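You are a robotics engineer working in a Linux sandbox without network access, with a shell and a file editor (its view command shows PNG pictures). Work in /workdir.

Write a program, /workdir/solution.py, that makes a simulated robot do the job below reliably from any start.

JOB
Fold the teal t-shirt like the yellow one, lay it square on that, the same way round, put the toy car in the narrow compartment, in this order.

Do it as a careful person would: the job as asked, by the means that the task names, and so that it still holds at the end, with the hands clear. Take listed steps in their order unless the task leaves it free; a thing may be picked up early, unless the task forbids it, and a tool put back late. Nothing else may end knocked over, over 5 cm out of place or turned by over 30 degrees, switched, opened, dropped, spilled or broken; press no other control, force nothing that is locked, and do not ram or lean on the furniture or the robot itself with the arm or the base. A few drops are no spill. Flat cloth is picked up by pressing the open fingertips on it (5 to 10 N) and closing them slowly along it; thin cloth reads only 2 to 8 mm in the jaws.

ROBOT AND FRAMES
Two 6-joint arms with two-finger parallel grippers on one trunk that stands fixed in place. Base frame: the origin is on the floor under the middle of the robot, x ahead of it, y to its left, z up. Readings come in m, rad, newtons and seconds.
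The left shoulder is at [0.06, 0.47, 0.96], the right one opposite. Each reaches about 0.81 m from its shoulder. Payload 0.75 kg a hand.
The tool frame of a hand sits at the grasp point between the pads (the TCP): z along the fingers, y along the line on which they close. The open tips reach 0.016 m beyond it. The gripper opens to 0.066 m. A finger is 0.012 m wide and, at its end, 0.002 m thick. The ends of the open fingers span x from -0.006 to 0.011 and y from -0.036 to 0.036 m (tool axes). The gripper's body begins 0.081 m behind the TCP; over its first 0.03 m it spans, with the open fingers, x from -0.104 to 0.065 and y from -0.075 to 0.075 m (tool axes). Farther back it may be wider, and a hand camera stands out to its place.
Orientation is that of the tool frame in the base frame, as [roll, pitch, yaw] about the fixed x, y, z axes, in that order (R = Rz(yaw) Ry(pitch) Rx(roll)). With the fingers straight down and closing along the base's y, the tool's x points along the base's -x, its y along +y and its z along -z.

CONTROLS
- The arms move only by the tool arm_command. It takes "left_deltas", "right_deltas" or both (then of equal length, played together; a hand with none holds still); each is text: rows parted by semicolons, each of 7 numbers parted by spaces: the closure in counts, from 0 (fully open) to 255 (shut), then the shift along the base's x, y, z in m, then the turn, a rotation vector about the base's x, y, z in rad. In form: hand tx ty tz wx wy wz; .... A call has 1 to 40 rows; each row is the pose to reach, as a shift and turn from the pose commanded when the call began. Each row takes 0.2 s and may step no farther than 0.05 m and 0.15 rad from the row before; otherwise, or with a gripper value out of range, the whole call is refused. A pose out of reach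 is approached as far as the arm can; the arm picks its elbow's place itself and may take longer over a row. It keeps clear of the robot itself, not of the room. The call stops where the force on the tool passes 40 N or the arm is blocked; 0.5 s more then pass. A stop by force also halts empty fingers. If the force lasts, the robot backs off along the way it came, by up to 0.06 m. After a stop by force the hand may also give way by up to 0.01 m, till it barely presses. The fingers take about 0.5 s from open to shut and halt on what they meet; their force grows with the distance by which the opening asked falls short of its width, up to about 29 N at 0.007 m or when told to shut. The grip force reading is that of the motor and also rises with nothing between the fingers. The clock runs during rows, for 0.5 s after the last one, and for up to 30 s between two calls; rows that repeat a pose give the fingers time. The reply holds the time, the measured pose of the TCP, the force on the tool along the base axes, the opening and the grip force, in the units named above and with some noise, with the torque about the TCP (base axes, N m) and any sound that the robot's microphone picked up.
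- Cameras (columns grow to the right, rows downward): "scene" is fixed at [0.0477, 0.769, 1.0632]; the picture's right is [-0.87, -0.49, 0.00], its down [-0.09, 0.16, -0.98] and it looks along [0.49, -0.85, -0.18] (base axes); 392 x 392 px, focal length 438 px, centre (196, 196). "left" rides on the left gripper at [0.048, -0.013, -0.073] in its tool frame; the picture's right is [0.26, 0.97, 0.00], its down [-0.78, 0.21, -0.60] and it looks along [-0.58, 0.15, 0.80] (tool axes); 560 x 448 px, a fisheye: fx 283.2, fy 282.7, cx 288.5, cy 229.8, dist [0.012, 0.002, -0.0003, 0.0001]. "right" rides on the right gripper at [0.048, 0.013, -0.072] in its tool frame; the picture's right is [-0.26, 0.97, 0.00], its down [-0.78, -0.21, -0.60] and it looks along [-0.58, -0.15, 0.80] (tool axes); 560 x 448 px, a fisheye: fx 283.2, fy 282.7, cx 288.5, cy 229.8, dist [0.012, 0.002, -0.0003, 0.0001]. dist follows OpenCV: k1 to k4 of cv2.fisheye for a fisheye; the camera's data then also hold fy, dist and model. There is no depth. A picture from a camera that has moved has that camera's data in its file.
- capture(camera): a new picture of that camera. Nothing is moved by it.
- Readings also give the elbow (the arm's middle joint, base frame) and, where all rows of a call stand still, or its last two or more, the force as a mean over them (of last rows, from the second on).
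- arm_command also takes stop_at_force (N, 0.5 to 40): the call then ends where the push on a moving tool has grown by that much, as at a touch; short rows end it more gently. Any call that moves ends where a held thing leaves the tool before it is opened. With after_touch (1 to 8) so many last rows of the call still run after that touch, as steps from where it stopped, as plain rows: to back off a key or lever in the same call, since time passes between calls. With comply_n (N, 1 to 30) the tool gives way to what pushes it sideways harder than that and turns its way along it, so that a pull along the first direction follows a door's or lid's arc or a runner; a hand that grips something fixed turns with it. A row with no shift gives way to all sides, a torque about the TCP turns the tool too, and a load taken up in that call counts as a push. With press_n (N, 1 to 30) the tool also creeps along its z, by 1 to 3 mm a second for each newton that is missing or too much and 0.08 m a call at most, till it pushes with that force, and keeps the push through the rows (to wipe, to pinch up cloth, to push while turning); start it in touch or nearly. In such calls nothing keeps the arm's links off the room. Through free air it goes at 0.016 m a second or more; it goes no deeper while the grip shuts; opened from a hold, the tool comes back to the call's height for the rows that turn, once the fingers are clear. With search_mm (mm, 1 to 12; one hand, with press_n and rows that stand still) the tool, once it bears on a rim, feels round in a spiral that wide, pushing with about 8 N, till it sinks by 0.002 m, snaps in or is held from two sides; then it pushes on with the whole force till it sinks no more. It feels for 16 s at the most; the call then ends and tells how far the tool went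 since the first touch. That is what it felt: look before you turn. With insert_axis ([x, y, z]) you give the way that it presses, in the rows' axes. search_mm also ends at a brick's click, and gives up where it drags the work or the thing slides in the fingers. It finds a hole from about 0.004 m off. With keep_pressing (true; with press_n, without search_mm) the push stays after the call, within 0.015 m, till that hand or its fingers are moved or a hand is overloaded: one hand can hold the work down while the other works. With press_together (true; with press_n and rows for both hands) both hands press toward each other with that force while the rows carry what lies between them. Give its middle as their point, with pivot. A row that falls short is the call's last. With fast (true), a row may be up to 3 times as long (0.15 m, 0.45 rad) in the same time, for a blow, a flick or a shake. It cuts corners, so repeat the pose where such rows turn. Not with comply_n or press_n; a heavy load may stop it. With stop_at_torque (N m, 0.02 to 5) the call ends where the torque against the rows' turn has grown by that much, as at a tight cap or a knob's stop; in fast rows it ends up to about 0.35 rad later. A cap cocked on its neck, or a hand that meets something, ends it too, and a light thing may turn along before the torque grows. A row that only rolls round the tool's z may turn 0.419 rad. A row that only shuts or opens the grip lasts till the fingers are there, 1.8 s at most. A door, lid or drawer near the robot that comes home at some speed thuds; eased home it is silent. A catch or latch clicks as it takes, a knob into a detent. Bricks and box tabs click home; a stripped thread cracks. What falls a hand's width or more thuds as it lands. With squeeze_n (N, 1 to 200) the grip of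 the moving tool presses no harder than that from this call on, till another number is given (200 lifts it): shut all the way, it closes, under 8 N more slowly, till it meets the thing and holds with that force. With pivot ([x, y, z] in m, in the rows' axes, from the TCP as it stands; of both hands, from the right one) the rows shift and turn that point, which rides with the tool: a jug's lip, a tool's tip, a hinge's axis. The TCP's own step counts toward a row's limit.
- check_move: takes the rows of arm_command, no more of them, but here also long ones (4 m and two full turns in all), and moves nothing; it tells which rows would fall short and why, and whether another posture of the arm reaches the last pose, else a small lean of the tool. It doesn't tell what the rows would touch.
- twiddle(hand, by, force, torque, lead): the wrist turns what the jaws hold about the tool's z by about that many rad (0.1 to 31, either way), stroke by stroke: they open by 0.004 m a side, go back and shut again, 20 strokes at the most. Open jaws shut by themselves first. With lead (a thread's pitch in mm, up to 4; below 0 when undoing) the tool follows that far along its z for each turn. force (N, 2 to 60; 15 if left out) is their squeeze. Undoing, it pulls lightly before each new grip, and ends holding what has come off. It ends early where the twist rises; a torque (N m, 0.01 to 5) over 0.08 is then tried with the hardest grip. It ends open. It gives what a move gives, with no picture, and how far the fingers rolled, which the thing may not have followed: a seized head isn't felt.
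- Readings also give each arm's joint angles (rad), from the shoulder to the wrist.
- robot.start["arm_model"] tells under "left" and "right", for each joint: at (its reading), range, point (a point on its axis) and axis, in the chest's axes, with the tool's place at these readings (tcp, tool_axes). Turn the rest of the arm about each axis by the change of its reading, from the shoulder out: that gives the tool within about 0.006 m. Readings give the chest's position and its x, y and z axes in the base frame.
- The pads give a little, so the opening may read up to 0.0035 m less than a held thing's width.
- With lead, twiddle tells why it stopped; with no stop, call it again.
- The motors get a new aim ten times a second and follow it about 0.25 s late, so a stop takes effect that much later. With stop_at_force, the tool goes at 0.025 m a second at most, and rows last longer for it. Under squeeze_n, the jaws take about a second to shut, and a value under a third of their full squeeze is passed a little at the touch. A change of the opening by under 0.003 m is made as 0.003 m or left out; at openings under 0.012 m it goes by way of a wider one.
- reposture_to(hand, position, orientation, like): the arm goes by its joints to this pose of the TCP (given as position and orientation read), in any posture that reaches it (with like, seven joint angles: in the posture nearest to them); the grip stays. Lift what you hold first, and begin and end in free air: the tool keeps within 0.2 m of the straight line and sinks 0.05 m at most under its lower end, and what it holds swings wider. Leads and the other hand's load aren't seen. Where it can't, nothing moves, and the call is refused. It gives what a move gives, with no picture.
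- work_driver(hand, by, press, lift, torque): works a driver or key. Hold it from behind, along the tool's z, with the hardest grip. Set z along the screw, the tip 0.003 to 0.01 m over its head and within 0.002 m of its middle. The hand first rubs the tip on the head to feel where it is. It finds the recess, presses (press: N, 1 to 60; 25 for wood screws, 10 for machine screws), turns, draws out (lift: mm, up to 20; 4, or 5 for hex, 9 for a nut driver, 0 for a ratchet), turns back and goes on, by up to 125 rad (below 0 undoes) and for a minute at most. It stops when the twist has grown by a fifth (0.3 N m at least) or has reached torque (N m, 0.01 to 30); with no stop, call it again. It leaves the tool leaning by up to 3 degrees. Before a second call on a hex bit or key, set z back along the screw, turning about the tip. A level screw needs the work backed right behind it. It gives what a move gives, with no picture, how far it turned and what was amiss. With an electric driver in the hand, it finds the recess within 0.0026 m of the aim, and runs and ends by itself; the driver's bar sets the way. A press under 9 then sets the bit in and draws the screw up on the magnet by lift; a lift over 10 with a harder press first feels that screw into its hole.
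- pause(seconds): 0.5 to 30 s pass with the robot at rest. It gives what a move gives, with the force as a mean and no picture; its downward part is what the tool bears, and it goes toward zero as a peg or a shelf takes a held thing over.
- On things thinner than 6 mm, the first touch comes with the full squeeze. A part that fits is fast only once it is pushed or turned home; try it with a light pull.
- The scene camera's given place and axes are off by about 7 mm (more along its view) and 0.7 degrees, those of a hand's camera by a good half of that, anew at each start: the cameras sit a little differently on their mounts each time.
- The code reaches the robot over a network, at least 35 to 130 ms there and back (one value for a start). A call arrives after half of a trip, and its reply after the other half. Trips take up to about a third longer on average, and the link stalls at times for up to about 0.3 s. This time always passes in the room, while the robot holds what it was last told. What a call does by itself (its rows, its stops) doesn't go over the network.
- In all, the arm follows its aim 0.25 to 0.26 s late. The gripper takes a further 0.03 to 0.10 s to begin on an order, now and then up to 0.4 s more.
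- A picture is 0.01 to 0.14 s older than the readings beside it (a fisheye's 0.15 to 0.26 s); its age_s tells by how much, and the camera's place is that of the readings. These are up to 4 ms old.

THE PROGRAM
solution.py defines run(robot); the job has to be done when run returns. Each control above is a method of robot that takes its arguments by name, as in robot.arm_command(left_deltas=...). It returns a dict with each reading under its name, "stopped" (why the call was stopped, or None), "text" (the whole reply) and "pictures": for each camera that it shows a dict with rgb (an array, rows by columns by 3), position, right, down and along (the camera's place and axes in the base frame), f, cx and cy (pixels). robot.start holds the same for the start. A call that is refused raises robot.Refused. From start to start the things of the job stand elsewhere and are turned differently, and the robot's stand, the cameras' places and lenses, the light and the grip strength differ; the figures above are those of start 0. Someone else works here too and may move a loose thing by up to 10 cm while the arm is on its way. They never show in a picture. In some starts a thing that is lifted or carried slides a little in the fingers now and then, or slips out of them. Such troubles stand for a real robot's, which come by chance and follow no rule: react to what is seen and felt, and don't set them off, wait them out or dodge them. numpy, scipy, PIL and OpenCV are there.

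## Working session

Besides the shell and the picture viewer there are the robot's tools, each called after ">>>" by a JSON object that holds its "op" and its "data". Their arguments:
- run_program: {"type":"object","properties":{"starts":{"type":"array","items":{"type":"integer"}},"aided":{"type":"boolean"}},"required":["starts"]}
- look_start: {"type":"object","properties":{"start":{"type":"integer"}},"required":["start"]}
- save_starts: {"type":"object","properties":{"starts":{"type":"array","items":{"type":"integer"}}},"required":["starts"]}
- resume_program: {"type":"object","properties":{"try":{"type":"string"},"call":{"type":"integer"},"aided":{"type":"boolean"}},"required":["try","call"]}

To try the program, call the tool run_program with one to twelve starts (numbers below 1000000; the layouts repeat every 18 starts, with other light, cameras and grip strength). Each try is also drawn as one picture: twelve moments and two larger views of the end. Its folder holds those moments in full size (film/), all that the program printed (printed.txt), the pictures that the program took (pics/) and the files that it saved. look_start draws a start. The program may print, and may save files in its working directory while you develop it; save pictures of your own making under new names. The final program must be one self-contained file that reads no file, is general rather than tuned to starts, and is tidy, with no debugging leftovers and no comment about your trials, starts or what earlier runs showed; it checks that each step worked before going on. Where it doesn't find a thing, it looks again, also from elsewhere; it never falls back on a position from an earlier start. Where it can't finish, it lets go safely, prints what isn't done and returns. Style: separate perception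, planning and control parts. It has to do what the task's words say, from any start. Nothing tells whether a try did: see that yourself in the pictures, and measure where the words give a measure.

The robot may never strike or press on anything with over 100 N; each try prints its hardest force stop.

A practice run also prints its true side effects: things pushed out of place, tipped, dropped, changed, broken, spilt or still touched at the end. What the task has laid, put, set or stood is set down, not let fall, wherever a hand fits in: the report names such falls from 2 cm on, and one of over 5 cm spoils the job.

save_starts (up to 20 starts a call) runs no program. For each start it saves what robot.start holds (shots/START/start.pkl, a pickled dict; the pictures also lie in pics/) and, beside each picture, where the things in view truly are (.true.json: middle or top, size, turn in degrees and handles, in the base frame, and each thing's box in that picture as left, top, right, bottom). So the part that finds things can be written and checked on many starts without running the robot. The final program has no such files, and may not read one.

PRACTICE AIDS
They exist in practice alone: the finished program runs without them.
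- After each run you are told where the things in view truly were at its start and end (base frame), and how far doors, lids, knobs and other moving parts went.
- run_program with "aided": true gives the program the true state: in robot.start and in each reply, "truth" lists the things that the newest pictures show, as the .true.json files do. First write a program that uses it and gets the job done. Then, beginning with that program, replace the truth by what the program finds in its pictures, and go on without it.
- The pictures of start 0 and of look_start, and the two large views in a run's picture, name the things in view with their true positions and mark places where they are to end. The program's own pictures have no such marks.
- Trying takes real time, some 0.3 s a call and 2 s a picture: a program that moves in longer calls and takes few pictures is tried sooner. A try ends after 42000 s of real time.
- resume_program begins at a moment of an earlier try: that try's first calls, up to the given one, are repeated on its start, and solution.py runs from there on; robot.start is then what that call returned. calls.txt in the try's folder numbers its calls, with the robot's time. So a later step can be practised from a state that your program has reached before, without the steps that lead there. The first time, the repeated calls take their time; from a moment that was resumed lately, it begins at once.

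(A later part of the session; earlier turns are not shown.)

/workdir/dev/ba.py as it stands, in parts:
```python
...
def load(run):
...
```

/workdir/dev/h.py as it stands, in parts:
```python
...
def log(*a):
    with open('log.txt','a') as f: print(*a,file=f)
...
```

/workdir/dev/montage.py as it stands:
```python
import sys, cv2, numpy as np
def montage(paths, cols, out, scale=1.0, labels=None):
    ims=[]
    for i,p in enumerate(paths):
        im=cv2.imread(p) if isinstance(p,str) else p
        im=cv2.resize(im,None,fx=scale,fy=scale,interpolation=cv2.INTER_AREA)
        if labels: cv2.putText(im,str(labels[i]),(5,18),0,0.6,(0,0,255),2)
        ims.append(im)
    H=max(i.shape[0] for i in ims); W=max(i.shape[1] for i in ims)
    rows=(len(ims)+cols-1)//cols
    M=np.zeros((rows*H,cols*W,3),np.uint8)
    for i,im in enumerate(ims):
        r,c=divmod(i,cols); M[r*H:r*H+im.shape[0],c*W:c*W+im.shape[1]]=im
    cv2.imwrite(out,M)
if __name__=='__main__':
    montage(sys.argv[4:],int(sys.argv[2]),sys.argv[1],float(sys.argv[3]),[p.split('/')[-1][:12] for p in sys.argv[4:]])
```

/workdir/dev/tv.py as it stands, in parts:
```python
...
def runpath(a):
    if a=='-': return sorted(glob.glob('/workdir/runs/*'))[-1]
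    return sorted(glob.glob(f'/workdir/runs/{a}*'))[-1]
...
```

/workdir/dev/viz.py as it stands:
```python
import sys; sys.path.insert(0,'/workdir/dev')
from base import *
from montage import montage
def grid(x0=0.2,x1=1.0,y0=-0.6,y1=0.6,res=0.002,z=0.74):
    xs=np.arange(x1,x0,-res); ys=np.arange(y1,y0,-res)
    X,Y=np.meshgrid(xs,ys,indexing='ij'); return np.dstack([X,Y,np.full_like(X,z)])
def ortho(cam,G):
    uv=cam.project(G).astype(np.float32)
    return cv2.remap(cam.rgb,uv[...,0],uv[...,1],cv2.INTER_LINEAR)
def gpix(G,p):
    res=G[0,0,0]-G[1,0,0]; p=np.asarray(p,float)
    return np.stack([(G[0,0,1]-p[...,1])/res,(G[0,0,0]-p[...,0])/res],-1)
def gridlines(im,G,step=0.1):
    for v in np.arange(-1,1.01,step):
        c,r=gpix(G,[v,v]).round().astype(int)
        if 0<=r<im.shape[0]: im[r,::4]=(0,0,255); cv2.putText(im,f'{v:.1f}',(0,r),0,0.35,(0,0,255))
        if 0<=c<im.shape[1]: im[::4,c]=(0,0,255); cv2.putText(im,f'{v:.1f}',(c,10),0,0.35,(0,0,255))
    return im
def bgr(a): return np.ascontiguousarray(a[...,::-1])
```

```bash
cd /workdir; cat src/c_control.py; cat dev/h.py; cat solution.py
```

```text
# =====================================================================================
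# Control
# =====================================================================================

ROW_SHIFT, ROW_TURN, ROWS_PER_CALL = 0.048, 0.145, 40
SHUT = 0.0


class Slipped(Failure):
    """What a hand held has left its fingers."""


class Body:
    """Moves the hands in true coordinates, and keeps the newest readings."""

    def __init__(self, robot, model=None):
        self.robot = robot
        chest = np.array(robot.start["chest position"])
        model = model or robot.start["arm_model"]
        self.arms = {h: Arm(model[h], chest) for h in HANDS}
        self.take(robot.start)
        self.opening = {h: self.width[h] if self.width[h] > 0.012 else SHUT for h in HANDS}
        self.holding = {h: False for h in HANDS}
        self.sent, self.aim, self.lag = {}, {}, {}
        for hand in HANDS:
            self.restart(hand)

    def take(self, reply):
        self.reply, self.read, self.width, self.grip_force = reply, {}, {}, {}
        for hand in HANDS:
            R = Rotation.from_euler("xyz", reply[hand + "_orientation"]).as_matrix()
            self.read[hand] = Pose(np.array(reply[hand + "_position"]) + TIP * R[:, 2], R)
            self.width[hand] = reply[hand + "_width"]
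            self.grip_force[hand] = reply[hand + "_finger_force"]

    def restart(self, hand):
        """Go on from the measured pose, which the robot takes as its command after a stop."""
        self.sent[hand], self.aim[hand] = self.read[hand], self.pose(hand)
        self.lag[hand] = np.zeros(6)

    def pose(self, hand):
        return self.arms[hand].true_pose(self.read[hand])

    def commands(self, hand, path):
        """The poses to command for a true path: joint errors and friction are allowed for."""
        arm, lag, poses = self.arms[hand], self.lag[hand], []
        before = arm.inverse(self.aim[hand])
        for pose in path:
            q = arm.inverse(pose)
            if q is None:
                raise Failure(f"the {hand} arm does not reach {np.round(pose.tip, 2)}")
            step = q - (q if before is None else before)
            lifting = np.array([0.004, 0.0042 * abs(arm.gravity_torque(q)[1]), 0.014, 0.004, 0.005, 0.005])
            lowering = np.array([0.004, 0.0, 0.002, 0.004, 0.003, 0.005])
            lag = np.clip(lag + 4 * step, -lifting, lowering)
            poses.append((arm.forward(q - arm.joint_error(q) + lag), lag))
            before = q
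        return poses

    def play(self, paths, openings=None):
        """Run equally long true paths, one for each hand named, with an opening for each pose."""
        count = len(next(iter(paths.values())))
        openings = {h: (openings or {}).get(h, [self.opening[h]] * count) for h in paths}
        done, stops = 0, 0
        while done < count:
            rest = {h: paths[h][done:] for h in paths}
            commands = {h: self.commands(h, rest[h]) for h in paths}
            rows, index = {h: [] for h in paths}, []
            last = dict(self.sent)
            for i in range(count - done):
                parts = max(rows_needed(last[h], commands[h][i][0]) for h in paths)
                if index and len(index) + parts > ROWS_PER_CALL:
                    break
                for h in paths:
                    rows[h] += [(between(last[h], commands[h][i][0], (k + 1) / parts), openings[h][done + i])
                                for k in range(parts)]
                    last[h] = commands[h][i][0]
                index += [i] * parts
            reply = self.robot.arm_command(**{h + "_deltas": row_text(self.sent[h], rows[h]) for h in paths})
            self.take(reply)
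            reached = index[-1]
            if reply["stopped"]:
                reached = index[min(stop_row(reply["stopped"], len(index)), len(index)) - 1]
            for h in paths:
                self.sent[h], self.lag[h] = commands[h][reached]
                self.aim[h], self.opening[h] = rest[h][reached], openings[h][done + reached]
            trace(self, paths)
            if not reply["stopped"]:
                done += reached + 1
                continue
            for h in paths:
                self.restart(h)
            self.check_holds()
            stops += 1
            if stops > 3:
                raise Failure("an arm is blocked: " + reply["stopped"])
            done += reached
        self.check_holds()

    def check_holds(self):
        lost = [h for h in HANDS if self.holding[h] and self.width[h] < EMPTY_WIDTH]
        for hand in lost:
            self.holding[hand] = False
        if lost:
            raise Slipped(f"the {' and the '.join(lost)} hand lost its hold")

    def move(self, step=0.028, turn=0.1, opening=None, **ways):
        """Move the hands named along straight lines through their poses, leg by leg together."""
        ways = {h: [way] if isinstance(way, Pose) else list(way) for h, way in ways.items()}
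        paths, at = {h: [] for h in ways}, dict(self.aim)
        for leg in zip(*ways.values()):
            ends = dict(zip(ways, leg))
            count = max(rows_needed(at[h], ends[h], step, turn) for h in ways)
            for h in ways:
                paths[h] += [between(at[h], ends[h], (i + 1) / count) for i in range(count)]
            at.update(ends)
        self.play(paths, None if opening is None else {h: [opening] * len(paths[h]) for h in ways})

    def travel(self, opening=None, **ends):
        """Move the hands named to their poses by turning each joint evenly."""
        spans = {}
        for h, end in ends.items():
            spans[h] = self.arms[h].inverse(self.aim[h]), self.arms[h].inverse(end)
            if spans[h][0] is None or self.arms[h].margin(end) < 0:
                raise Failure(f"the {h} arm does not reach {np.round(end.tip, 2)}")
        count = 1
        for h, (a, b) in spans.items():
            coarse = [self.arms[h].forward(a + (b - a) * t) for t in np.linspace(0, 1, 7)]
            count = max(count, max(rows_needed(p, q, 0.04 / 6, 0.125 / 6) for p, q in zip(coarse, coarse[1:])))
        paths = {h: [self.arms[h].forward(a + (b - a) * (i + 1) / count) for i in range(count)]
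                 for h, (a, b) in spans.items()}
        self.play(paths, None if opening is None else {h: [opening] * count for h in ends})

    def set_opening(self, hands, opening, rows=1):
        """Open or shut the fingers where they are."""
        paths = {h: [Pose(self.aim[h].tip + UP * 0.0002 * (i % 2 - 1), self.aim[h].R) for i in range(rows + 1)]
                 for h in hands}
        ramps = {h: list(np.linspace(self.opening[h], opening, rows + 1)[1:]) + [opening] for h in hands}
        for hand in hands:
            self.holding[hand] = False
        self.play(paths, ramps)


EMPTY_WIDTH = 0.0007


def rows_needed(a, b, shift=ROW_SHIFT, turn=ROW_TURN):
    travel = max(dist(a.tip, b.tip), dist(tcp(a), tcp(b)))
    return int(max(np.ceil(travel / shift), np.ceil(np.linalg.norm(rotvec(b.R @ a.R.T)) / turn), 1))


def tcp(pose):
    return pose.tip - TIP * pose.R[:, 2]


def row_text(origin, rows):
    lines = []
    for pose, opening in rows:
        closure = int(round(255 * np.clip(1 - opening / FULL_OPENING, 0, 1)))
        change = np.r_[tcp(pose) - tcp(origin), rotvec(pose.R @ origin.R.T)]
        lines.append(f"{closure} " + " ".join(f"{x:.5f}" for x in change))
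    return "; ".join(lines)


def stop_row(text, default):
    words = str(text).split()
    numbers = [b for a, b in zip(words, words[1:]) if a == "row" and b.rstrip(":;,").isdigit()]
    return int(numbers[0].rstrip(":;,")) if numbers else default
import sys,os,glob,pickle,time
sys.path.insert(0,'/workdir/dev')
for _f in sorted(glob.glob(os.environ.get('SRC','/workdir/src')+'/*.py')): exec(compile(open(_f).read(),_f,'exec'),globals())
np.set_printoptions(suppress=True,linewidth=200,precision=4)
from montage import montage
d=np.radians
MODEL=pickle.load(open('/workdir/shots/0/start.pkl','rb'))['arm_model']
T0=time.time(); STATES={}; SHOTS=[]
def log(*a):
    with open('log.txt','a') as f: print(*a,file=f)
def key(reply): return (round(reply['time_s'],1),)+tuple(np.round(reply['left_position'],2))+tuple(np.round(reply['right_position'],2))
def trace(b,paths):
    o=b.reply
    for h in paths:
        P=b.pose(h)
        log(f"  t={o['time_s']:.1f} ({time.time()-T0:.0f}s) {h} tip={P.tip.round(4)} e={((P.tip-b.aim[h].tip)*1000).round(1)} eR={np.degrees(rotvec(P.R@b.aim[h].R.T)).round(1)} w={b.width[h]} gf={b.grip_force[h]} F={o[h+'_wrist_force']}",(o['stopped'] or '')[:90], 'SHORT '+o['text'][o['text'].find('short')-60:][:200] if 'short' in o['text'] else '')
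    STATES[o['time_s']]=dict(sent=dict(b.sent),aim=dict(b.aim),lag=dict(b.lag),opening=dict(b.opening),read=dict(b.read))
    pickle.dump({t:{k:{h:tuple(v) if isinstance(v,tuple) else v for h,v in x.items()} for k,x in s.items()} for t,s in STATES.items()},open('states.pkl','wb'))
def startno(): return int(os.getcwd().split('start')[-1])
def body(robot,cal=True):
    b=Body(robot,robot.start.get('arm_model') or MODEL); s=startno()
    if cal:
        f=f'/workdir/cal/{s}.pkl'
        X=pickle.load(open(f if os.path.exists(f) else f'/workdir/runs/004_start{s}/cal.pkl','rb'))[0]
        for h in HANDS: b.arms[h].errors=X[h]; b.restart(h)
    t=robot.start['time_s']
    if t>0:
        for f in sorted(glob.glob(f'/workdir/runs/*_start{s}/states.pkl'))[::-1]:
            S=pickle.load(open(f,'rb')); ts=[x for x in S if x<=t+0.15]
            if ts and t-max(ts)<4 and all(dist(S[max(ts)]['read'][h][0],b.read[h].tip)<0.003 for h in HANDS):
                x=S[max(ts)]; b.lag=x['lag']; b.opening=x['opening']; b.sent={h:Pose(*x['sent'][h]) for h in HANDS}; b.aim={h:Pose(*x['aim'][h]) for h in HANDS}; log('state from',f,max(ts)); break
        for h in HANDS: b.holding[h]=b.opening[h]==SHUT and b.width[h]>0.001
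    return b
def shot(b,h,settle=True):
    if settle and h!='scene': b.take(b.robot.pause(seconds=0.5))
    o=b.robot.capture(camera=h); pic=o['pictures'][h]
    rec=dict(side=h,pic=pic,truth=o.get('truth'),read={k:tuple(v) for k,v in b.read.items()},w=dict(b.width),errors=b.arms[h].errors.copy() if h in HANDS else None)
    SHOTS.append(rec); pickle.dump(SHOTS,open('log.pkl','wb'))
    for t in o.get('truth') or []:
        if t['name'].startswith('teal'): log('  shot',len(SHOTS)-1,h,'truth',t.get('own_corners'),t.get('neck'),t.get('lies_open'),t.get('top_z'))
    return rec
def teal(rec):
    for t in rec['truth'] or []:
        if t['name'].startswith('teal'): return t
def fit(b,h,tip,yaw,free=True):
    a=b.arms[h]; tip=np.array(tip,float); best=None
    for lean in d(np.arange(0,50 if tip[2]<0.85 else 90,2.5)):
        P=Pose(tip,tool_axes(yaw,lean,a.bearing(tip) if free else yaw)); m=a.margin(P)
        if m>0.15: return P
        if best is None or m>best[0]: best=(m,P)
    log('LOW margin',h,tip,best[0]); return best[1]
def pinch(b,h,xy,yaw,opening=0.035,force=8,rows=6,lift=0.03,R=None,z=0):
    a=b.arms[h]
    if R is None:
        best=None
        for lean in d(np.arange(0,50,2.5)):
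            s=1 if np.cos(yaw-a.bearing(xy))>0 else -1
            R=tool_axes(yaw,s*lean); m=min(a.margin(Pose(above(xy,k),R)) for k in (-0.01,0.06))
            if best is None or m>best[0]: best=(m,R)
            if m>0.15: break
        R=best[1]
    b.travel(opening=opening,**{h:Pose(above(xy,0.07+z),R)})
    b.move(step=0.02,**{h:Pose(above(xy,0.022+z),R)})
    e=b.pose(h).tip-b.aim[h].tip; e[2]=0
    depth=force*a.radius(xy)**2/310
    b.move(step=0.008,**{h:Pose(above(xy,z-depth)-e,R)})
    b.set_opening([h],SHUT,rows)
    if lift: b.move(step=0.015,**{h:Pose(above(xy,lift+z),R)})
    b.holding[h]=b.width[h]>EMPTY_WIDTH
    log('PINCH',h,xy,b.width[h],b.grip_force[h]); return b.holding[h]
def cam_of(rec):
    c=Camera(rec['pic'])
    if rec['side'] in HANDS:
        a=Arm(MODEL[rec['side']],np.array([0,0,0.96])); a.errors=rec['errors']; r=Pose(*rec['read'][rec['side']]); t=a.true_pose(r); M=t.R@r.R.T
        c.p=t.tip+M@(c.p+c.R@a.errors[15:18]-r.tip); c.R=M@c.R@rot(a.errors[12:15])
    return c
def sync(b):
    for h,s in zip(HANDS,(1,-1)):
        P=Pose(np.array([0.36,0.3*s,1.08]),tool_axes(0))
        b.take(b.robot.reposture_to(hand=h,position=tcp(P).tolist(),orientation=Rotation.from_matrix(P.R).as_euler('xyz').tolist()))
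        b.sent[h]=P; b.aim[h]=b.pose(h)
def look(b,*pts,h='left',yaw=0):
    for p in pts:
        b.travel(opening=0.066,**{h:fit(b,h,p,d(yaw))}); r=shot(b,h)
    return r
PARK=Pose(np.array([0.3,-0.25,1.0]),tool_axes(d(30)))
def slide(b,h,p,q,yaw,turn,force=6,opening=0.066,z=0.003):
    a=b.arms[h]; p=np.array(p,float); q=np.array(q,float)
    b.travel(opening=opening,**{h:Pose(above(p,0.06),tool_axes(yaw))})
    dep=lambda x: z-force*a.radius(x)**2/310
    b.move(step=0.012,**{h:Pose(above(p,dep(p)),tool_axes(yaw))})
    b.move(step=0.02,turn=0.08,**{h:Pose(above(q,dep(q)),tool_axes(yaw+turn))})
    b.move(**{h:Pose(above(q,0.07),tool_axes(yaw+turn))})
def release(b,hands,opening=0.03,up=0.08):
    b.set_opening(hands,opening); b.move(**{h:Pose(b.aim[h].tip+UP*up,b.aim[h].R) for h in hands})
def pinch_R(b,h,xy,yaw):
    a=b.arms[h]; best=None
    for lean in d(np.arange(0,50,2.5)):
        s=1 if np.cos(yaw-a.bearing(xy))>0 else -1
        R=tool_axes(yaw,s*lean); m=min(a.margin(Pose(above(xy,k),R)) for k in (-0.01,0.06))
        if best is None or m>best[0]: best=(m,R)
        if m>0.15: break
    if best[0]<0.05: log('LOW pinch',h,xy,best[0])
    return best[1]
def pinch2(b,opening=0.03,force=7,rows=5,lift=0.02,**T):
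    """T: hand -> (xy,yaw) or (xy,R)"""
    R={h:pinch_R(b,h,*T[h]) if np.ndim(T[h][1])==0 else T[h][1] for h in T}; P=lambda z,e=None:{h:Pose(above(T[h][0],z[h] if isinstance(z,dict) else z)-(e[h] if e else 0),R[h]) for h in T}
    b.travel(opening=opening,**P(0.075)); b.move(step=0.02,**P(0.025))
    e={h:b.pose(h).tip-b.aim[h].tip for h in T}
    for h in T: e[h][:2]+=along(b.arms[h].bearing(T[h][0]))*0.02*max(b.arms[h].radius(T[h][0])-0.4,0)
    b.move(step=0.009,**P({h:0.002-force*b.arms[h].radius(T[h][0])**2/310 for h in T},e))
    b.set_opening(list(T),SHUT,rows)
    at={h:b.pose(h).tip for h in T}
    if lift: b.move(step=0.015,**P(lift))
    for h in T: b.holding[h]=b.width[h]>EMPTY_WIDTH; log('PINCH',h,T[h][0],'at',at[h],b.width[h],b.grip_force[h])
import sys; sys.path.insert(0,'/workdir/dev')
from h import *
def run(robot):
    b=body(robot)
    slide(b,'left',(0.485,0.115),(0.52,0.14),d(-110),d(190))
    r=look(b,(0.36,0.12,1.1)); c=np.array(teal(r)['own_corners'])[:,:2]
    u=unit(c[1]-c[0]); v=-perp(u)
    pl=c[1]-0.008*u+0.006*v; pr=c[0]+0.008*u+0.0*v; g=dist(pl,pr)-0.004; log('NOTE gap',g)
    pinch2(b,left=(pl,heading(-u)),right=(pr,heading(u)))
    def both(*legs):
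        b.move(left=[fit(b,'left',above((x,y+g/2),h),d(-90)) for x,y,h in legs],right=[fit(b,'right',above((x,y-g/2),h),d(90)) for x,y,h in legs])
    both((0.45,0.13,0.2),(0.55,0.12,0.42),(0.68,0.09,0.41))
    shot(b,'scene')
    both((0.60,0.10,0.335),(0.39,0.12,0.08),(0.345,0.12,0.012))
    release(b,list(HANDS)); b.travel(right=PARK)
    look(b,(0.38,0.12,1.1),(0.5,0.12,1.05)); shot(b,'scene')
```

```bash
cd /workdir; cat dev/tv.py; cat dev/last.sh; cat dev/layouts.py; ls runs; cat runs/022_start0/log.txt; python3 dev/tv.py 022 0
```

```text
"""top views: python3 dev/tv.py RUN ids [x0,x1,y0,y1,res,z] [cols]"""
from h import *
from viz import grid,gpix,gridlines,bgr
def runpath(a):
    if a=='-': return sorted(glob.glob('/workdir/runs/*'))[-1]
    return sorted(glob.glob(f'/workdir/runs/{a}*'))[-1]
def topview(r,G):
    c=cam_of(r); uv=c.project(G).astype(np.float32); im=gridlines(bgr(cv2.remap(c.rgb,uv[...,0]-0.5,uv[...,1]-0.5,cv2.INTER_LINEAR)),G)
    t=teal(r)
    if t and 'own_corners' in t:
        for k,p in enumerate(t['own_corners']+[t['neck']]):
            u=gpix(G,p).astype(int); cv2.circle(im,tuple(u),2,(0,0,255),-1); cv2.putText(im,str(k),tuple(u+5),0,0.4,(0,0,255),1)
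    return im
if __name__=='__main__':
    G=grid(*(eval(sys.argv[3]) if len(sys.argv)>3 and sys.argv[3]!='-' else (0.26,0.78,-0.15,0.5,0.0012,0.748))); ims=[]; lab=[]
    for run in sys.argv[1].split(','):
        L=pickle.load(open(runpath(run)+'/log.pkl','rb'))
        for i in (range(len(L)) if sys.argv[2]=='all' else sys.argv[2].split(',')):
            raw=str(i).startswith('r'); i=int(str(i).lstrip('r')); r=L[i]
            im=bgr(r['pic']['rgb']) if raw or r['side']=='scene' else topview(r,G)
            if im.shape[0]>G.shape[0]: k=G.shape[0]/im.shape[0]; im=cv2.resize(im,None,fx=k,fy=k,interpolation=cv2.INTER_AREA)
            ims.append(im); lab.append(f'{run}:{i}')
    montage(ims,min(len(ims),int(sys.argv[4]) if len(sys.argv)>4 else 3),'/workdir/dev/t.png',1,lab)
r=$(ls -d /workdir/runs/* | tail -1); grep -E "PINCH|shot|LOW|stopped|SHORT|NOTE" $r/log.txt | cut -c1-200; tail -2 $r/log.txt | cut -c1-170; tail -1 $r/calls.txt
# start: (table dx, dy, box x,y,yaw, yellow x,y, car x,y,yaw)
LAY={0:(0,0,.721,-.301,-82,.754,-.296,.475,-.253,115),1:(0,0,.728,-.281,-63,.757,-.265,.458,-.415,60),2:(-.05,.05,.627,-.289,-92,.659,-.289,.421,-.144,-91),
3:(-.1,0,.611,-.28,-75,.643,-.271,.376,-.192,142),4:(0,0,.706,-.244,-77,.738,-.236,.389,-.154,9),5:(-.1,.1,.529,-.096,-106,.56,-.104,.296,-.196,-85),
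6:(-.1,-.1,.558,-.356,-107,.59,-.364,.308,-.358,-95),7:(-.05,-.05,.656,-.389,-96,.689,-.392,.398,-.285,3),8:(0,0,.669,-.237,-106,.7,-.245,.412,-.225,-106),
9:(-.05,-.05,.614,-.278,-66,.643,-.263,.353,-.347,-115),10:(0,.1,.635,-.203,-82,.668,-.198,.399,-.311,84),11:(0,0,.722,-.316,-116,.752,-.33,.444,-.375,-73),
12:(-.1,0,.63,-.196,-87,.663,-.193,.289,-.329,-179),13:(0,0,.708,-.233,-117,.738,-.247,.447,-.27,84),14:(-.1,0,.625,-.302,-99,.657,-.306,.348,-.358,-56),
15:(-.1,0,.613,-.245,-106,.645,-.253,.338,-.162,-149),16:(-.1,.1,.434,-.104,-90,.467,-.103,.401,-.311,64),17:(-.05,-.1,.609,-.352,-83,.641,-.347,.38,-.346,-87)}
if __name__=='__main__':
    from h import *
    ims=[]; k=300
    px=lambda p:(int((0.65-p[1])*k),int((1.0-p[0])*k))
    def rect(im,c,yaw,sx,sy,col):
        u=along(d(yaw)); P=[np.array(c)+u*a*sx/2+perp(u)*b*sy/2 for a,b in ((1,1),(1,-1),(-1,-1),(-1,1))]; cv2.polylines(im,[np.array([px(p) for p in P])],True,col,2)
    for s,(dx,dy,bx,by,byaw,yx,yy,cx,cy,cyaw) in LAY.items():
        im=np.full((260,370,3),255,np.uint8)
        cv2.rectangle(im,px((0.335+dx,0.47+dy)),px((0.98+dx,-0.8)),(200,220,230),-1)
        rect(im,(0.865+dx,0.29+dy),2,.226,.322,(200,100,255)); rect(im,(bx,by),byaw,.216,.312,(200,100,255)); rect(im,(yx,yy),byaw,.18,.2,(0,200,200)); rect(im,(cx,cy),cyaw,.074,.041,(0,0,255))
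        for p in ((.563,-.495),(.485,-.52)): cv2.circle(im,px((p[0]+dx,p[1]+dy)),6,(90,90,90),-1)
        for y in (0.47,-0.47):
            for r in (0.595,0.70): cv2.circle(im,px((0.06,y)),int(r*k),(255,0,0) if y>0 else (0,150,0),1)
        cv2.line(im,px((0.2,0)),px((1,0)),(0,0,0),1)
        ims.append(im)
    montage(ims,5,'/workdir/dev/t.png',1,list(LAY))
002_start1
003_start0
004_start0
004_start5
004_start9
005_start0
006_start0
007_start0
008_start0
009_start0
010_start0
011_start0
012_start0
012_start5
012_start9
013_start0
013_start1
013_start2
013_start3
013_start4
013_start5
013_start6
013_start7
013_start8
014_start10
014_start11
014_start12
014_start13
014_start14
014_start15
014_start16
014_start17
014_start9
015_start0
016_start0
017_start0
018_start0
019_start0
020_start0
021_start0
022_start0
state from /workdir/runs/021_start0/states.pkl 93.6
  t=98.7 (167s) left tip=[0.484  0.115  0.7951] e=[-1.   0.1 -5. ] eR=[0.1 0.4 0.2] w=0.0659 gf=0.0 F=[-2.4, 0.6, 3.6]  
  t=100.4 (170s) left tip=[0.4848 0.1158 0.7387] e=[-0.2  0.8  1.7] eR=[ 0.   0.2 -0.1] w=0.0659 gf=0.1 F=[-6.6, 5.5, 11.6]  
  t=105.8 (202s) left tip=[0.5077 0.1283 0.7388] e=[-12.3 -11.7   2. ] eR=[-0.1 -0.3 69.3] w=0.0659 gf=0.1 F=[-9.9, 6.5, 7.8]  SHORT  row 24 (row 24: joint 6 at its end (1 is at the shoulder); short by 0.003 m and 0.087 rad)
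right_position: [0.302, -0.2488, 1.0158]
right_orientation: [3.138, 0.019, -2.54]
right_wrist_force: [7.3, 9
  t=106.9 (208s) left tip=[0.5067 0.1312 0.804 ] e=[-13.3  -8.8  -6. ] eR=[ 0.9 -0.5 69.1] w=0.0659 gf=0.1 F=[-2.7, 2.4, -6.1]  
  t=107.7 (209s) left tip=[0.5056 0.1296 0.8073] e=[ 145.5    9.5 -292.8] eR=[  0.6  -1.3 148.7] w=0.0659 gf=0.1 F=[-2.1, 2.4, -6.6]  SHORT n: row 1 (row 1: joint 6 at its end (1 is at the shoulder); short by 0.026 m and 0.122 rad)
right_position: [0.302, -0.2488, 1.0158]
right_orientation: [3.138, 0.019, -2.54]
right_wrist_force: [8.1, 7
  shot 0 left truth [[0.655, 0.054, 0.742], [0.503, -0.022, 0.742], [0.35, 0.064, 0.76], [0.576, 0.312, 0.741]] [0.501, 0.198, 0.749] 0.56 0.772
NOTE gap 0.1500580497043908
LOW pinch left [ 0.5075 -0.0131] -1.0
LOW pinch right [0.6478 0.0504] -1.0
```

View /workdir/start0/pics/000_scene.png

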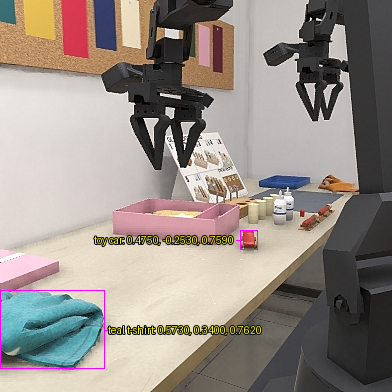

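View /workdir/dev/t.png

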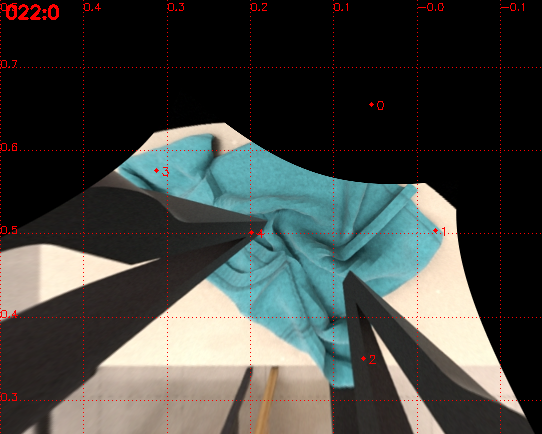

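```bash
cd /workdir; python3 dev/tv.py 021 all - 3; cp dev/t.png dev/u.png; cat runs/021_start0/calls.txt | tail -30
```

```text
29 50.3 s pause
30 50.4 s capture
31 51.3 s arm_command
32 52.5 s arm_command
33 54.8 s arm_command
34 55.8 s arm_command
35 56.8 s pause
36 56.8 s capture
37 59.0 s arm_command
38 60.8 s arm_command
39 63.3 s arm_command
40 64.5 s arm_command
41 66.6 s arm_command
42 67.6 s pause
43 67.7 s capture
44 70.7 s arm_command
45 71.8 s arm_command
46 72.9 s arm_command
47 74.9 s arm_command
48 76.3 s arm_command
49 81.3 s arm_command
50 81.3 s capture
51 85.7 s arm_command
52 87.1 s arm_command
53 88.2 s arm_command
54 90.6 s arm_command
55 93.6 s arm_command
56 94.6 s pause
57 94.6 s capture
58 94.7 s capture
```

View /workdir/dev/u.png

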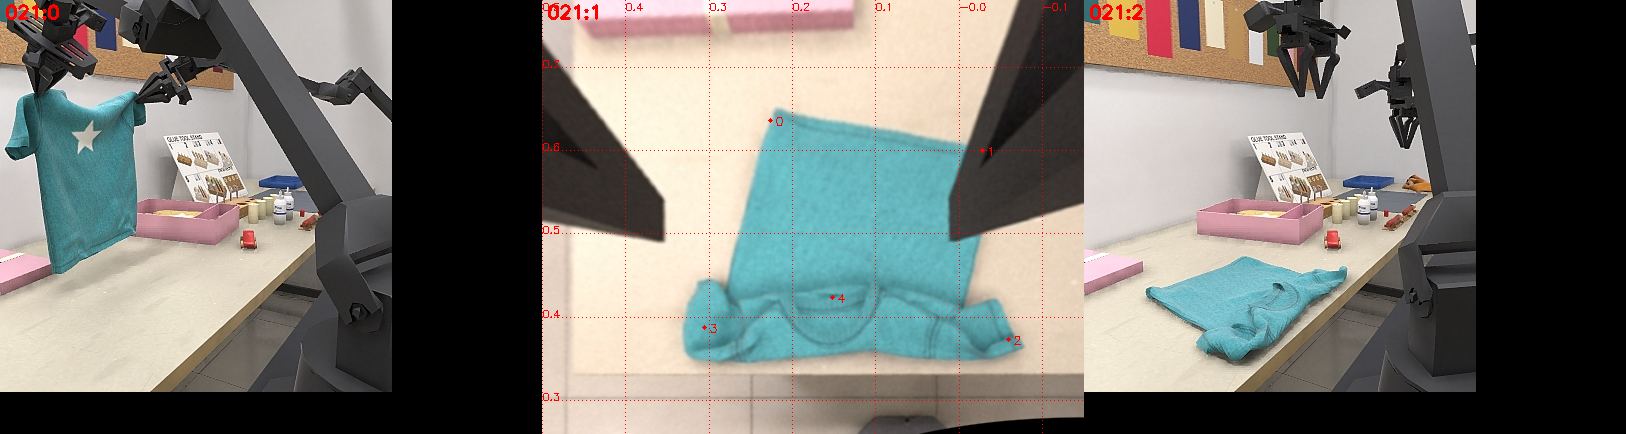

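```bash
cd /workdir; cat dev/ba.py; cat dev/lines.py; cat runs/013_start0/solution.py; cat dev/viz.py dev/montage.py
```

```text
import sys,os; sys.path.insert(0,'/workdir/dev')
from lines import *
import itertools
M=pickle.load(open('/workdir/shots/0/start.pkl','rb'))['arm_model']
KIN={h:Kin(M[h],np.array([0,0,0.96])) for h in SIDES}
def feats(cam):
    g=cv2.cvtColor(cam.rgb,cv2.COLOR_RGB2GRAY)
    m=cv2.erode((cv2.GaussianBlur(cam.rgb,(0,0),2).max(2)>75).astype(np.uint8),np.ones((11,11)))
    kp,de=cv2.SIFT_create(contrastThreshold=0.006,edgeThreshold=7).detectAndCompute(g,m)
    if de is None: return np.zeros((0,3)),np.zeros((0,128),np.float32),np.zeros((0,2))
    de=np.sqrt(de/de.sum(1,keepdims=True)); uv=np.array([k.pt for k in kp])+0.25
    return cam.local_rays(uv),de,uv
def load(run):
    f=run+'/ba.pkl'
    L=pickle.load(open(run+'/log.pkl','rb')); L=[r for r in L if r['side']!='scene']
    for r in L: r['cam']=Cam(r['pic'])
    if os.path.exists(f): X=pickle.load(open(f,'rb'))
    else:
        X=[(feats(r['cam']),edge_chains(r['cam'])) for r in L]; pickle.dump(X,open(f,'wb'))
    for r,x in zip(L,X): r['f'],r['l']=x
    return L
def torque(k,q):
    P,A,p,R=k.frames(q); pts=[(P[1]+P[2])/2,(P[2]+P[4])/2,P[4]+0.09*R[:,2]]; ms=[0.8,0.8,0.9]; first=[1,2,5]
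    return np.array([sum(m*np.cross(c-P[j],[0,0,-9.81])@A[j] for c,m,f in zip(pts,ms,first) if j<=f) for j in range(6)])
def prep(r):
    k=KIN[r['side']]; P,A,p,R=k.frames(r['q']); r['P']=P; r['A']=A; r['tau']=torque(k,r['q'])
def pose(r,x):
    dq=x[:6]+x[6:12]*r['tau']; R=np.eye(3); t=np.zeros(3)
    for P,A,a in zip(r['P'],r['A'],dq):
        m=rot(A*a); t=R@(P-m@P)+t; R=R@m
    c=r['cam']; return R@(c.p+c.R@x[15:18])+t, R@c.R@rot(x[12:15]), R@r['p']+t, R@r['R']
def matches(L):
    out=[]
    for i,j in itertools.combinations(range(len(L)),2):
        a,b=L[i],L[j]
        if len(a['f'][0])<5 or len(b['f'][0])<5 or np.linalg.norm(a['cam'].p-b['cam'].p)<0.04: continue
        S=a['f'][1]@b['f'][1].T; k=S.argmax(1); s=np.sort(S,1)[:,-2:]; d=np.sqrt(np.maximum(2-2*s,0))
        ok=(d[:,1]<0.78*d[:,0])&(S.argmax(0)[k]==np.arange(len(k)))
        ra,rb=a['f'][0][ok],b['f'][0][k[ok]]
        e=epi(a['cam'].p,ra@a['cam'].R.T,b['cam'].p,rb@b['cam'].R.T); ok=np.abs(e)<0.1
        if ok.sum()>=6: out.append((i,j,ra[ok],rb[ok]))
    return out
def epi(pa,da,pb,db):
    t=unit(pb-pa); na=np.cross(t,da); nb=np.cross(t,db)
    return (na*db).sum(1)/np.sqrt((na*na).sum(1)+(nb*nb).sum(1)+1e-9)
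SIG=np.r_[[0.02,0.02,0.02,0.05,0.05,0.08],[1e-4,0.003,0.003,0.02,0.02,1e-4],[0.007]*3,[0.004]*3]
def table_lines(L,X,T,tol):
    out=[]
    for i,r in enumerate(L):
        p,R=pose(r,X[r['side']])[:2]
        for m,ry,P in r['l']:
            d=ry@R.T
            if d[:,2].max()>-0.25: continue
            Q=p+d*((0.74-p[2])/d[:,2])[:,None]
            for ax in (0,1):
                if np.abs(Q[:,ax]-T[ax]).max()<tol and np.ptp(Q[:,1-ax])>0.12 and np.ptp(Q[:,ax])<0.12*np.ptp(Q[:,1-ax]):
                    s=r['cam'].rgb[P[:,1].astype(int),P[:,0].astype(int)].astype(float).mean(0)
                    if s[0]/s[1]<1.18: out.append((i,ax,ry[np.linspace(0,len(ry)-1,8).astype(int)],len(ry),Q[:,ax].mean()))
    best={}
    for o in out:
        if (o[0],o[1]) not in best or o[3]>best[o[0],o[1]][3]: best[o[0],o[1]]=o
    return list(best.values())
def solve(L,T0,use_pts=True,use_lines=True,SIG=SIG):
    for r in L: prep(r)
    Ms=matches(L) if use_pts else []
    x=np.r_[np.zeros(36),T0]
    for sc,tol in ((0.02,0.04),(0.006,0.02),(0.002,0.01)):
        X=dict(left=x[:18],right=x[18:36]); TL=table_lines(L,X,x[36:],tol) if use_lines else []
        def res(x,split=False):
            X=dict(left=x[:18],right=x[18:36]); C=[pose(r,X[r['side']]) for r in L]
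            e=np.concatenate([epi(C[i][0],a@C[i][1].T,C[j][0],b@C[j][1].T) for i,j,a,b in Ms]+[[]])
            l=[]
            for i,ax,ry,_,_ in TL:
                p,R=C[i][:2]; o=np.array([x[36],x[37],0.74]); n=unit(np.cross(o-p,np.eye(3)[1-ax])); l.append(ry@R.T@n)
            l=np.concatenate(l+[[]])
            if split: return e,l
            rob=lambda v: np.sign(v)*np.sqrt(np.log1p((v/sc)**2))
            return np.r_[rob(e)*0.5,rob(l),x[:18]/SIG,x[18:36]/SIG,(x[36:]-T0)/0.1]
        o=least_squares(res,x,x_scale=np.r_[SIG,SIG,0.01,0.01],max_nfev=15); x=o.x
    e,l=res(x,True); sd=np.sqrt(np.diag(np.linalg.inv(o.jac.T@o.jac)))
    print('pts',len(e),'med px',np.median(np.abs(e))*283 if len(e) else 0,'inl',(np.abs(e)<0.006).mean() if len(e) else 0,'lines',len(TL),'med px',np.median(np.abs(l))*283 if len(l) else 0,'table',x[36:])
    for h,a in (('left',0),('right',18)):
        print(h,'dq',np.degrees(x[a:a+6]).round(2),'+-',np.degrees(sd[a:a+6]).round(2),'sag',np.degrees(x[a+7:a+11]).round(2),'mount',np.degrees(x[a+12:a+15]).round(2),(x[a+15:a+18]*1000).round(1))
    return dict(left=x[:18],right=x[18:36]),x[36:],Ms,TL
if __name__=='__main__':
    for s,T in ((0,(0.32,0.45)),(5,(0.22,0.55)),(9,(0.27,0.40))):
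        L=load(f'/workdir/runs/004_start{s}'); X,T,Ms,TL=solve(L,np.array(T))
        pickle.dump((X,T),open(f'/workdir/runs/004_start{s}/cal.pkl','wb'))
        print(' tcp shifts',*[((pose(r,X[r['side']])[2]-r['p'])*1000).round(0) for r in L[8:15:2]+L[-4:]])
def calibrated(run,calrun):
    L=pickle.load(open(run+'/log.pkl','rb')); X,T=pickle.load(open(calrun+'/cal.pkl','rb'))
    for r in L:
        r['cam']=Cam(r['pic'])
        if r['side']!='scene':
            prep(r); r['cam'].p,r['cam'].R,r['tp'],r['tR']=pose(r,X[r['side']])
    return L
import sys; sys.path.insert(0,'/workdir/dev')
from viz import *
from scipy.optimize import least_squares
def edge_chains(cam):
    """straight 3D lines in the picture: list of (normal in camera frame, rays, pixels)"""
    g=cv2.GaussianBlur(cam.rgb.astype(np.float32),(0,0),1.2)
    l=np.log(g+12)
    gx=cv2.Sobel(l,cv2.CV_32F,1,0)/8; gy=cv2.Sobel(l,cv2.CV_32F,0,1)/8
    k=np.argmax(gx*gx+gy*gy,2)[...,None]; gx=np.take_along_axis(gx,k,2)[...,0]; gy=np.take_along_axis(gy,k,2)[...,0]
    mag=np.hypot(gx,gy)
    e=cv2.Canny((gx*10000).astype(np.int16),(gy*10000).astype(np.int16),70,130,L2gradient=True)>0
    dark=cv2.dilate((g.max(2)<62).astype(np.uint8),np.ones((9,9)))>0
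    e&=~dark; e[:4]=e[-4:]=0; e[:,:4]=e[:,-4:]=0
    v,u=np.nonzero(e); n=np.stack([gx[v,u],gy[v,u]],1)/mag[v,u,None]; P=np.stack([u,v],1).astype(np.float32)
    s=lambda Q: cv2.remap(mag,Q[:,0:1].astype(np.float32),Q[:,1:2].astype(np.float32),cv2.INTER_LINEAR)[:,0]
    a,b,c=s(P-n),mag[v,u],s(P+n); P=P+n*np.clip((a-c)/(2*(a-2*b+c)-1e-9),-0.7,0.7)[:,None]+0.5
    r=cam.local_rays(P); t=np.stack([-n[:,1],n[:,0]],1); N=np.cross(r,cam.local_rays(P+t)); N/=np.linalg.norm(N,axis=1,keepdims=True)
    free=np.ones(len(P),bool); out=[]
    for i in np.argsort(-b):
        if not free[i]: continue
        sel=free&(N@N[i]>0.985)&(np.abs(r@N[i])<0.004+0.06*np.linalg.norm(r-r[i],axis=1))&(r@r[i]>np.cos(0.08))
        free[i]=False
        if sel.sum()<12: continue
        for it in range(8):
            m=np.linalg.svd(r[sel],full_matrices=False)[2][2]; m*=np.sign(m@N[i])
            ok=(free|sel)&(N@m>0.97)&(np.abs(r@m)<0.003)
            ang=np.arctan2(r@np.cross(m,r[i]),r@r[i]); idx=np.nonzero(ok)[0]
            if len(idx)<12: break
            idx=idx[np.argsort(ang[idx])]; grp=np.r_[0,np.cumsum(np.diff(ang[idx])>0.04)]
            idx=idx[grp==grp[np.argmin(np.abs(ang[idx]))]]
            new=np.zeros(len(P),bool); new[idx]=True
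            if new.sum()<12 or (new==sel).all(): break
            sel=new
        free&=~sel
        if sel.sum()>=30:
            o=np.argsort(ang[sel]); out.append((m,r[sel][o],P[sel][o]))
    return out
def manhattan(cam,L):
    def res(w,sel):
        R=rot(w)@cam.R; return np.array([(R@L[i][0])[a]*wt for i,a,wt in sel])
    w=np.zeros(3)
    for tol in (0.12,0.06,0.03,0.02):
        R=rot(w)@cam.R; sel=[]
        for i,(m,r,P) in enumerate(L):
            e=np.abs(R@m); a=np.argmin(e); ln=np.linalg.norm(r[0]-r[-1])
            if e[a]<tol and np.sort(e)[1]>0.15: sel.append((i,a,min(ln,0.6)/0.3))
        if len(sel)<3: return None,None,[]
        o=least_squares(lambda x:np.r_[res(x,sel),x*0.02],w,loss='cauchy',f_scale=tol/6); w=o.x
    return w,np.sqrt(np.diag(np.linalg.inv(o.jac.T@o.jac)))*0.004,sel
if __name__=='__main__':
    L=pickle.load(open(sys.argv[1]+'/log.pkl','rb')); ims=[]
    for i,rec in enumerate(L):
        cam=Cam(rec['pic']); ls=edge_chains(cam); w,sd,sel=manhattan(cam,ls)
        im=bgr(cam.rgb)
        for m,r,P in ls: cv2.polylines(im,[P.round().astype(np.int32)],False,(0,255,255),1)
        for k,a,_ in sel: cv2.polylines(im,[ls[k][2].round().astype(np.int32)],False,[(0,0,255),(0,255,0),(255,0,0)][a],2)
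        ims.append(im)
        if w is not None and sd.max()<0.02: print(i,rec['side'],rec['q'].round(1),'tool',np.degrees(rec['R'].T@w).round(1),'sd',np.degrees(sd).round(1),len(sel))
    ids=[0,2,4,6,10,17,19,21]
    montage([ims[i] for i in ids],4,'/workdir/dev/t.png',0.8,ids)
import sys; sys.path.insert(0,'/workdir/dev')
from h import *
V=[((0.36,0.30,1.12),0,0,0),((0.44,0.42,1.05),60,0,0),((0.42,0.38,1.0),20,25,-90),((0.40,0.25,1.0),-20,25,90),((0.34,0.2,0.92),-10,0,0),((0.42,0.26,1.10),-80,0,0),((0.56,0.25,1.08),-150,22,-25),((0.52,0.22,1.05),-30,15,-25)]
def run(robot):
    b=body(robot,False)
    for p,yaw,lean,to in V:
        b.travel(**{h:Pose(np.array(p)*[1,s,1],tool_axes(d(yaw*s),d(lean),d(to*s))) for h,s in zip(HANDS,(1,-1))})
        shot(b,'left'); shot(b,'right',False)
import sys; sys.path.insert(0,'/workdir/dev')
from base import *
from montage import montage
def grid(x0=0.2,x1=1.0,y0=-0.6,y1=0.6,res=0.002,z=0.74):
    xs=np.arange(x1,x0,-res); ys=np.arange(y1,y0,-res)
    X,Y=np.meshgrid(xs,ys,indexing='ij'); return np.dstack([X,Y,np.full_like(X,z)])
def ortho(cam,G):
    uv=cam.project(G).astype(np.float32)
    return cv2.remap(cam.rgb,uv[...,0],uv[...,1],cv2.INTER_LINEAR)
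def gpix(G,p):
    res=G[0,0,0]-G[1,0,0]; p=np.asarray(p,float)
    return np.stack([(G[0,0,1]-p[...,1])/res,(G[0,0,0]-p[...,0])/res],-1)
def gridlines(im,G,step=0.1):
    for v in np.arange(-1,1.01,step):
        c,r=gpix(G,[v,v]).round().astype(int)
        if 0<=r<im.shape[0]: im[r,::4]=(0,0,255); cv2.putText(im,f'{v:.1f}',(0,r),0,0.35,(0,0,255))
        if 0<=c<im.shape[1]: im[::4,c]=(0,0,255); cv2.putText(im,f'{v:.1f}',(c,10),0,0.35,(0,0,255))
    return im
def bgr(a): return np.ascontiguousarray(a[...,::-1])
import sys, cv2, numpy as np
def montage(paths, cols, out, scale=1.0, labels=None):
    ims=[]
    for i,p in enumerate(paths):
        im=cv2.imread(p) if isinstance(p,str) else p
        im=cv2.resize(im,None,fx=scale,fy=scale,interpolation=cv2.INTER_AREA)
        if labels: cv2.putText(im,str(labels[i]),(5,18),0,0.6,(0,0,255),2)
        ims.append(im)
    H=max(i.shape[0] for i in ims); W=max(i.shape[1] for i in ims)
    rows=(len(ims)+cols-1)//cols
    M=np.zeros((rows*H,cols*W,3),np.uint8)
    for i,im in enumerate(ims):
        r,c=divmod(i,cols); M[r*H:r*H+im.shape[0],c*W:c*W+im.shape[1]]=im
    cv2.imwrite(out,M)
if __name__=='__main__':
    montage(sys.argv[4:],int(sys.argv[2]),sys.argv[1],float(sys.argv[3]),[p.split('/')[-1][:12] for p in sys.argv[4:]])
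```

```bash
cd /workdir; cat > dev/raw.py <<'E'
"""raw pictures: python3 dev/raw.py RUN ids cols scale"""
from tv import *
L=pickle.load(open(runpath(sys.argv[1])+'/log.pkl','rb'))
ids=range(len(L)) if sys.argv[2]=='all' else [int(i) for i in sys.argv[2].split(',')]
montage([bgr(L[i]['pic']['rgb']) for i in ids],int(sys.argv[3]),'/workdir/dev/t.png',float(sys.argv[4]),list(ids))
E
python3 dev/raw.py 013_start3 all 4 0.7; python3 - <<'E'
import pickle
L=pickle.load(open('/workdir/runs/013_start3/log.pkl','rb'))
for t in L[1]['truth']: print(t)
print(L[0]['pic'].keys())
E
```

```text
{'name': 'teal t-shirt', 'centre': [0.517, 0.339, 0.762], 'corners': [[0.403, 0.396, 0.742], [0.444, 0.269, 0.747], [0.592, 0.254, 0.753], [0.598, 0.388, 0.744]], 'top_z': 0.8, 'own_corners': [[0.431, 0.33, 0.742], [0.514, 0.255, 0.741], [0.572, 0.271, 0.741], [0.414, 0.402, 0.741]], 'lies_open': 0.25, 'neck': [0.578, 0.339, 0.742]}
{'name': 'toy car', 'centre': [0.376, -0.192, 0.759], 'size': [0.074, 0.041, 0.038], 'yaw': 142.0, 'tilt': 0, 'foot_top_z': [0.74, 0.778]}
{'name': 'narrow compartment', 'top': [0.493, -0.311, 0.77], 'size': [0.21, 0.062], 'yaw': -75.0}
{'name': 'small glue bottle', 'centre': [0.385, -0.52, 0.793], 'size': [0.038, 0.038, 0.107], 'yaw': -90.0, 'tilt': 0, 'foot_top_z': [0.74, 0.847]}
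{'name': 'pink gift box', 'centre': [0.611, -0.28, 0.774], 'size': [0.216, 0.312, 0.068], 'yaw': -75.0, 'tilt': 0, 'foot_top_z': [0.74, 0.808]}
{'name': 'spare roller sleeve', 'centre': [0.463, -0.495, 0.77], 'size': [0.032, 0.032, 0.06], 'yaw': 90.0, 'tilt': 0, 'foot_top_z': [0.74, 0.8]}
dict_keys(['position', 'right', 'down', 'along', 'f', 'cx', 'cy', 'fy', 'dist', 'model', 'age_s', 'rgb'])
```

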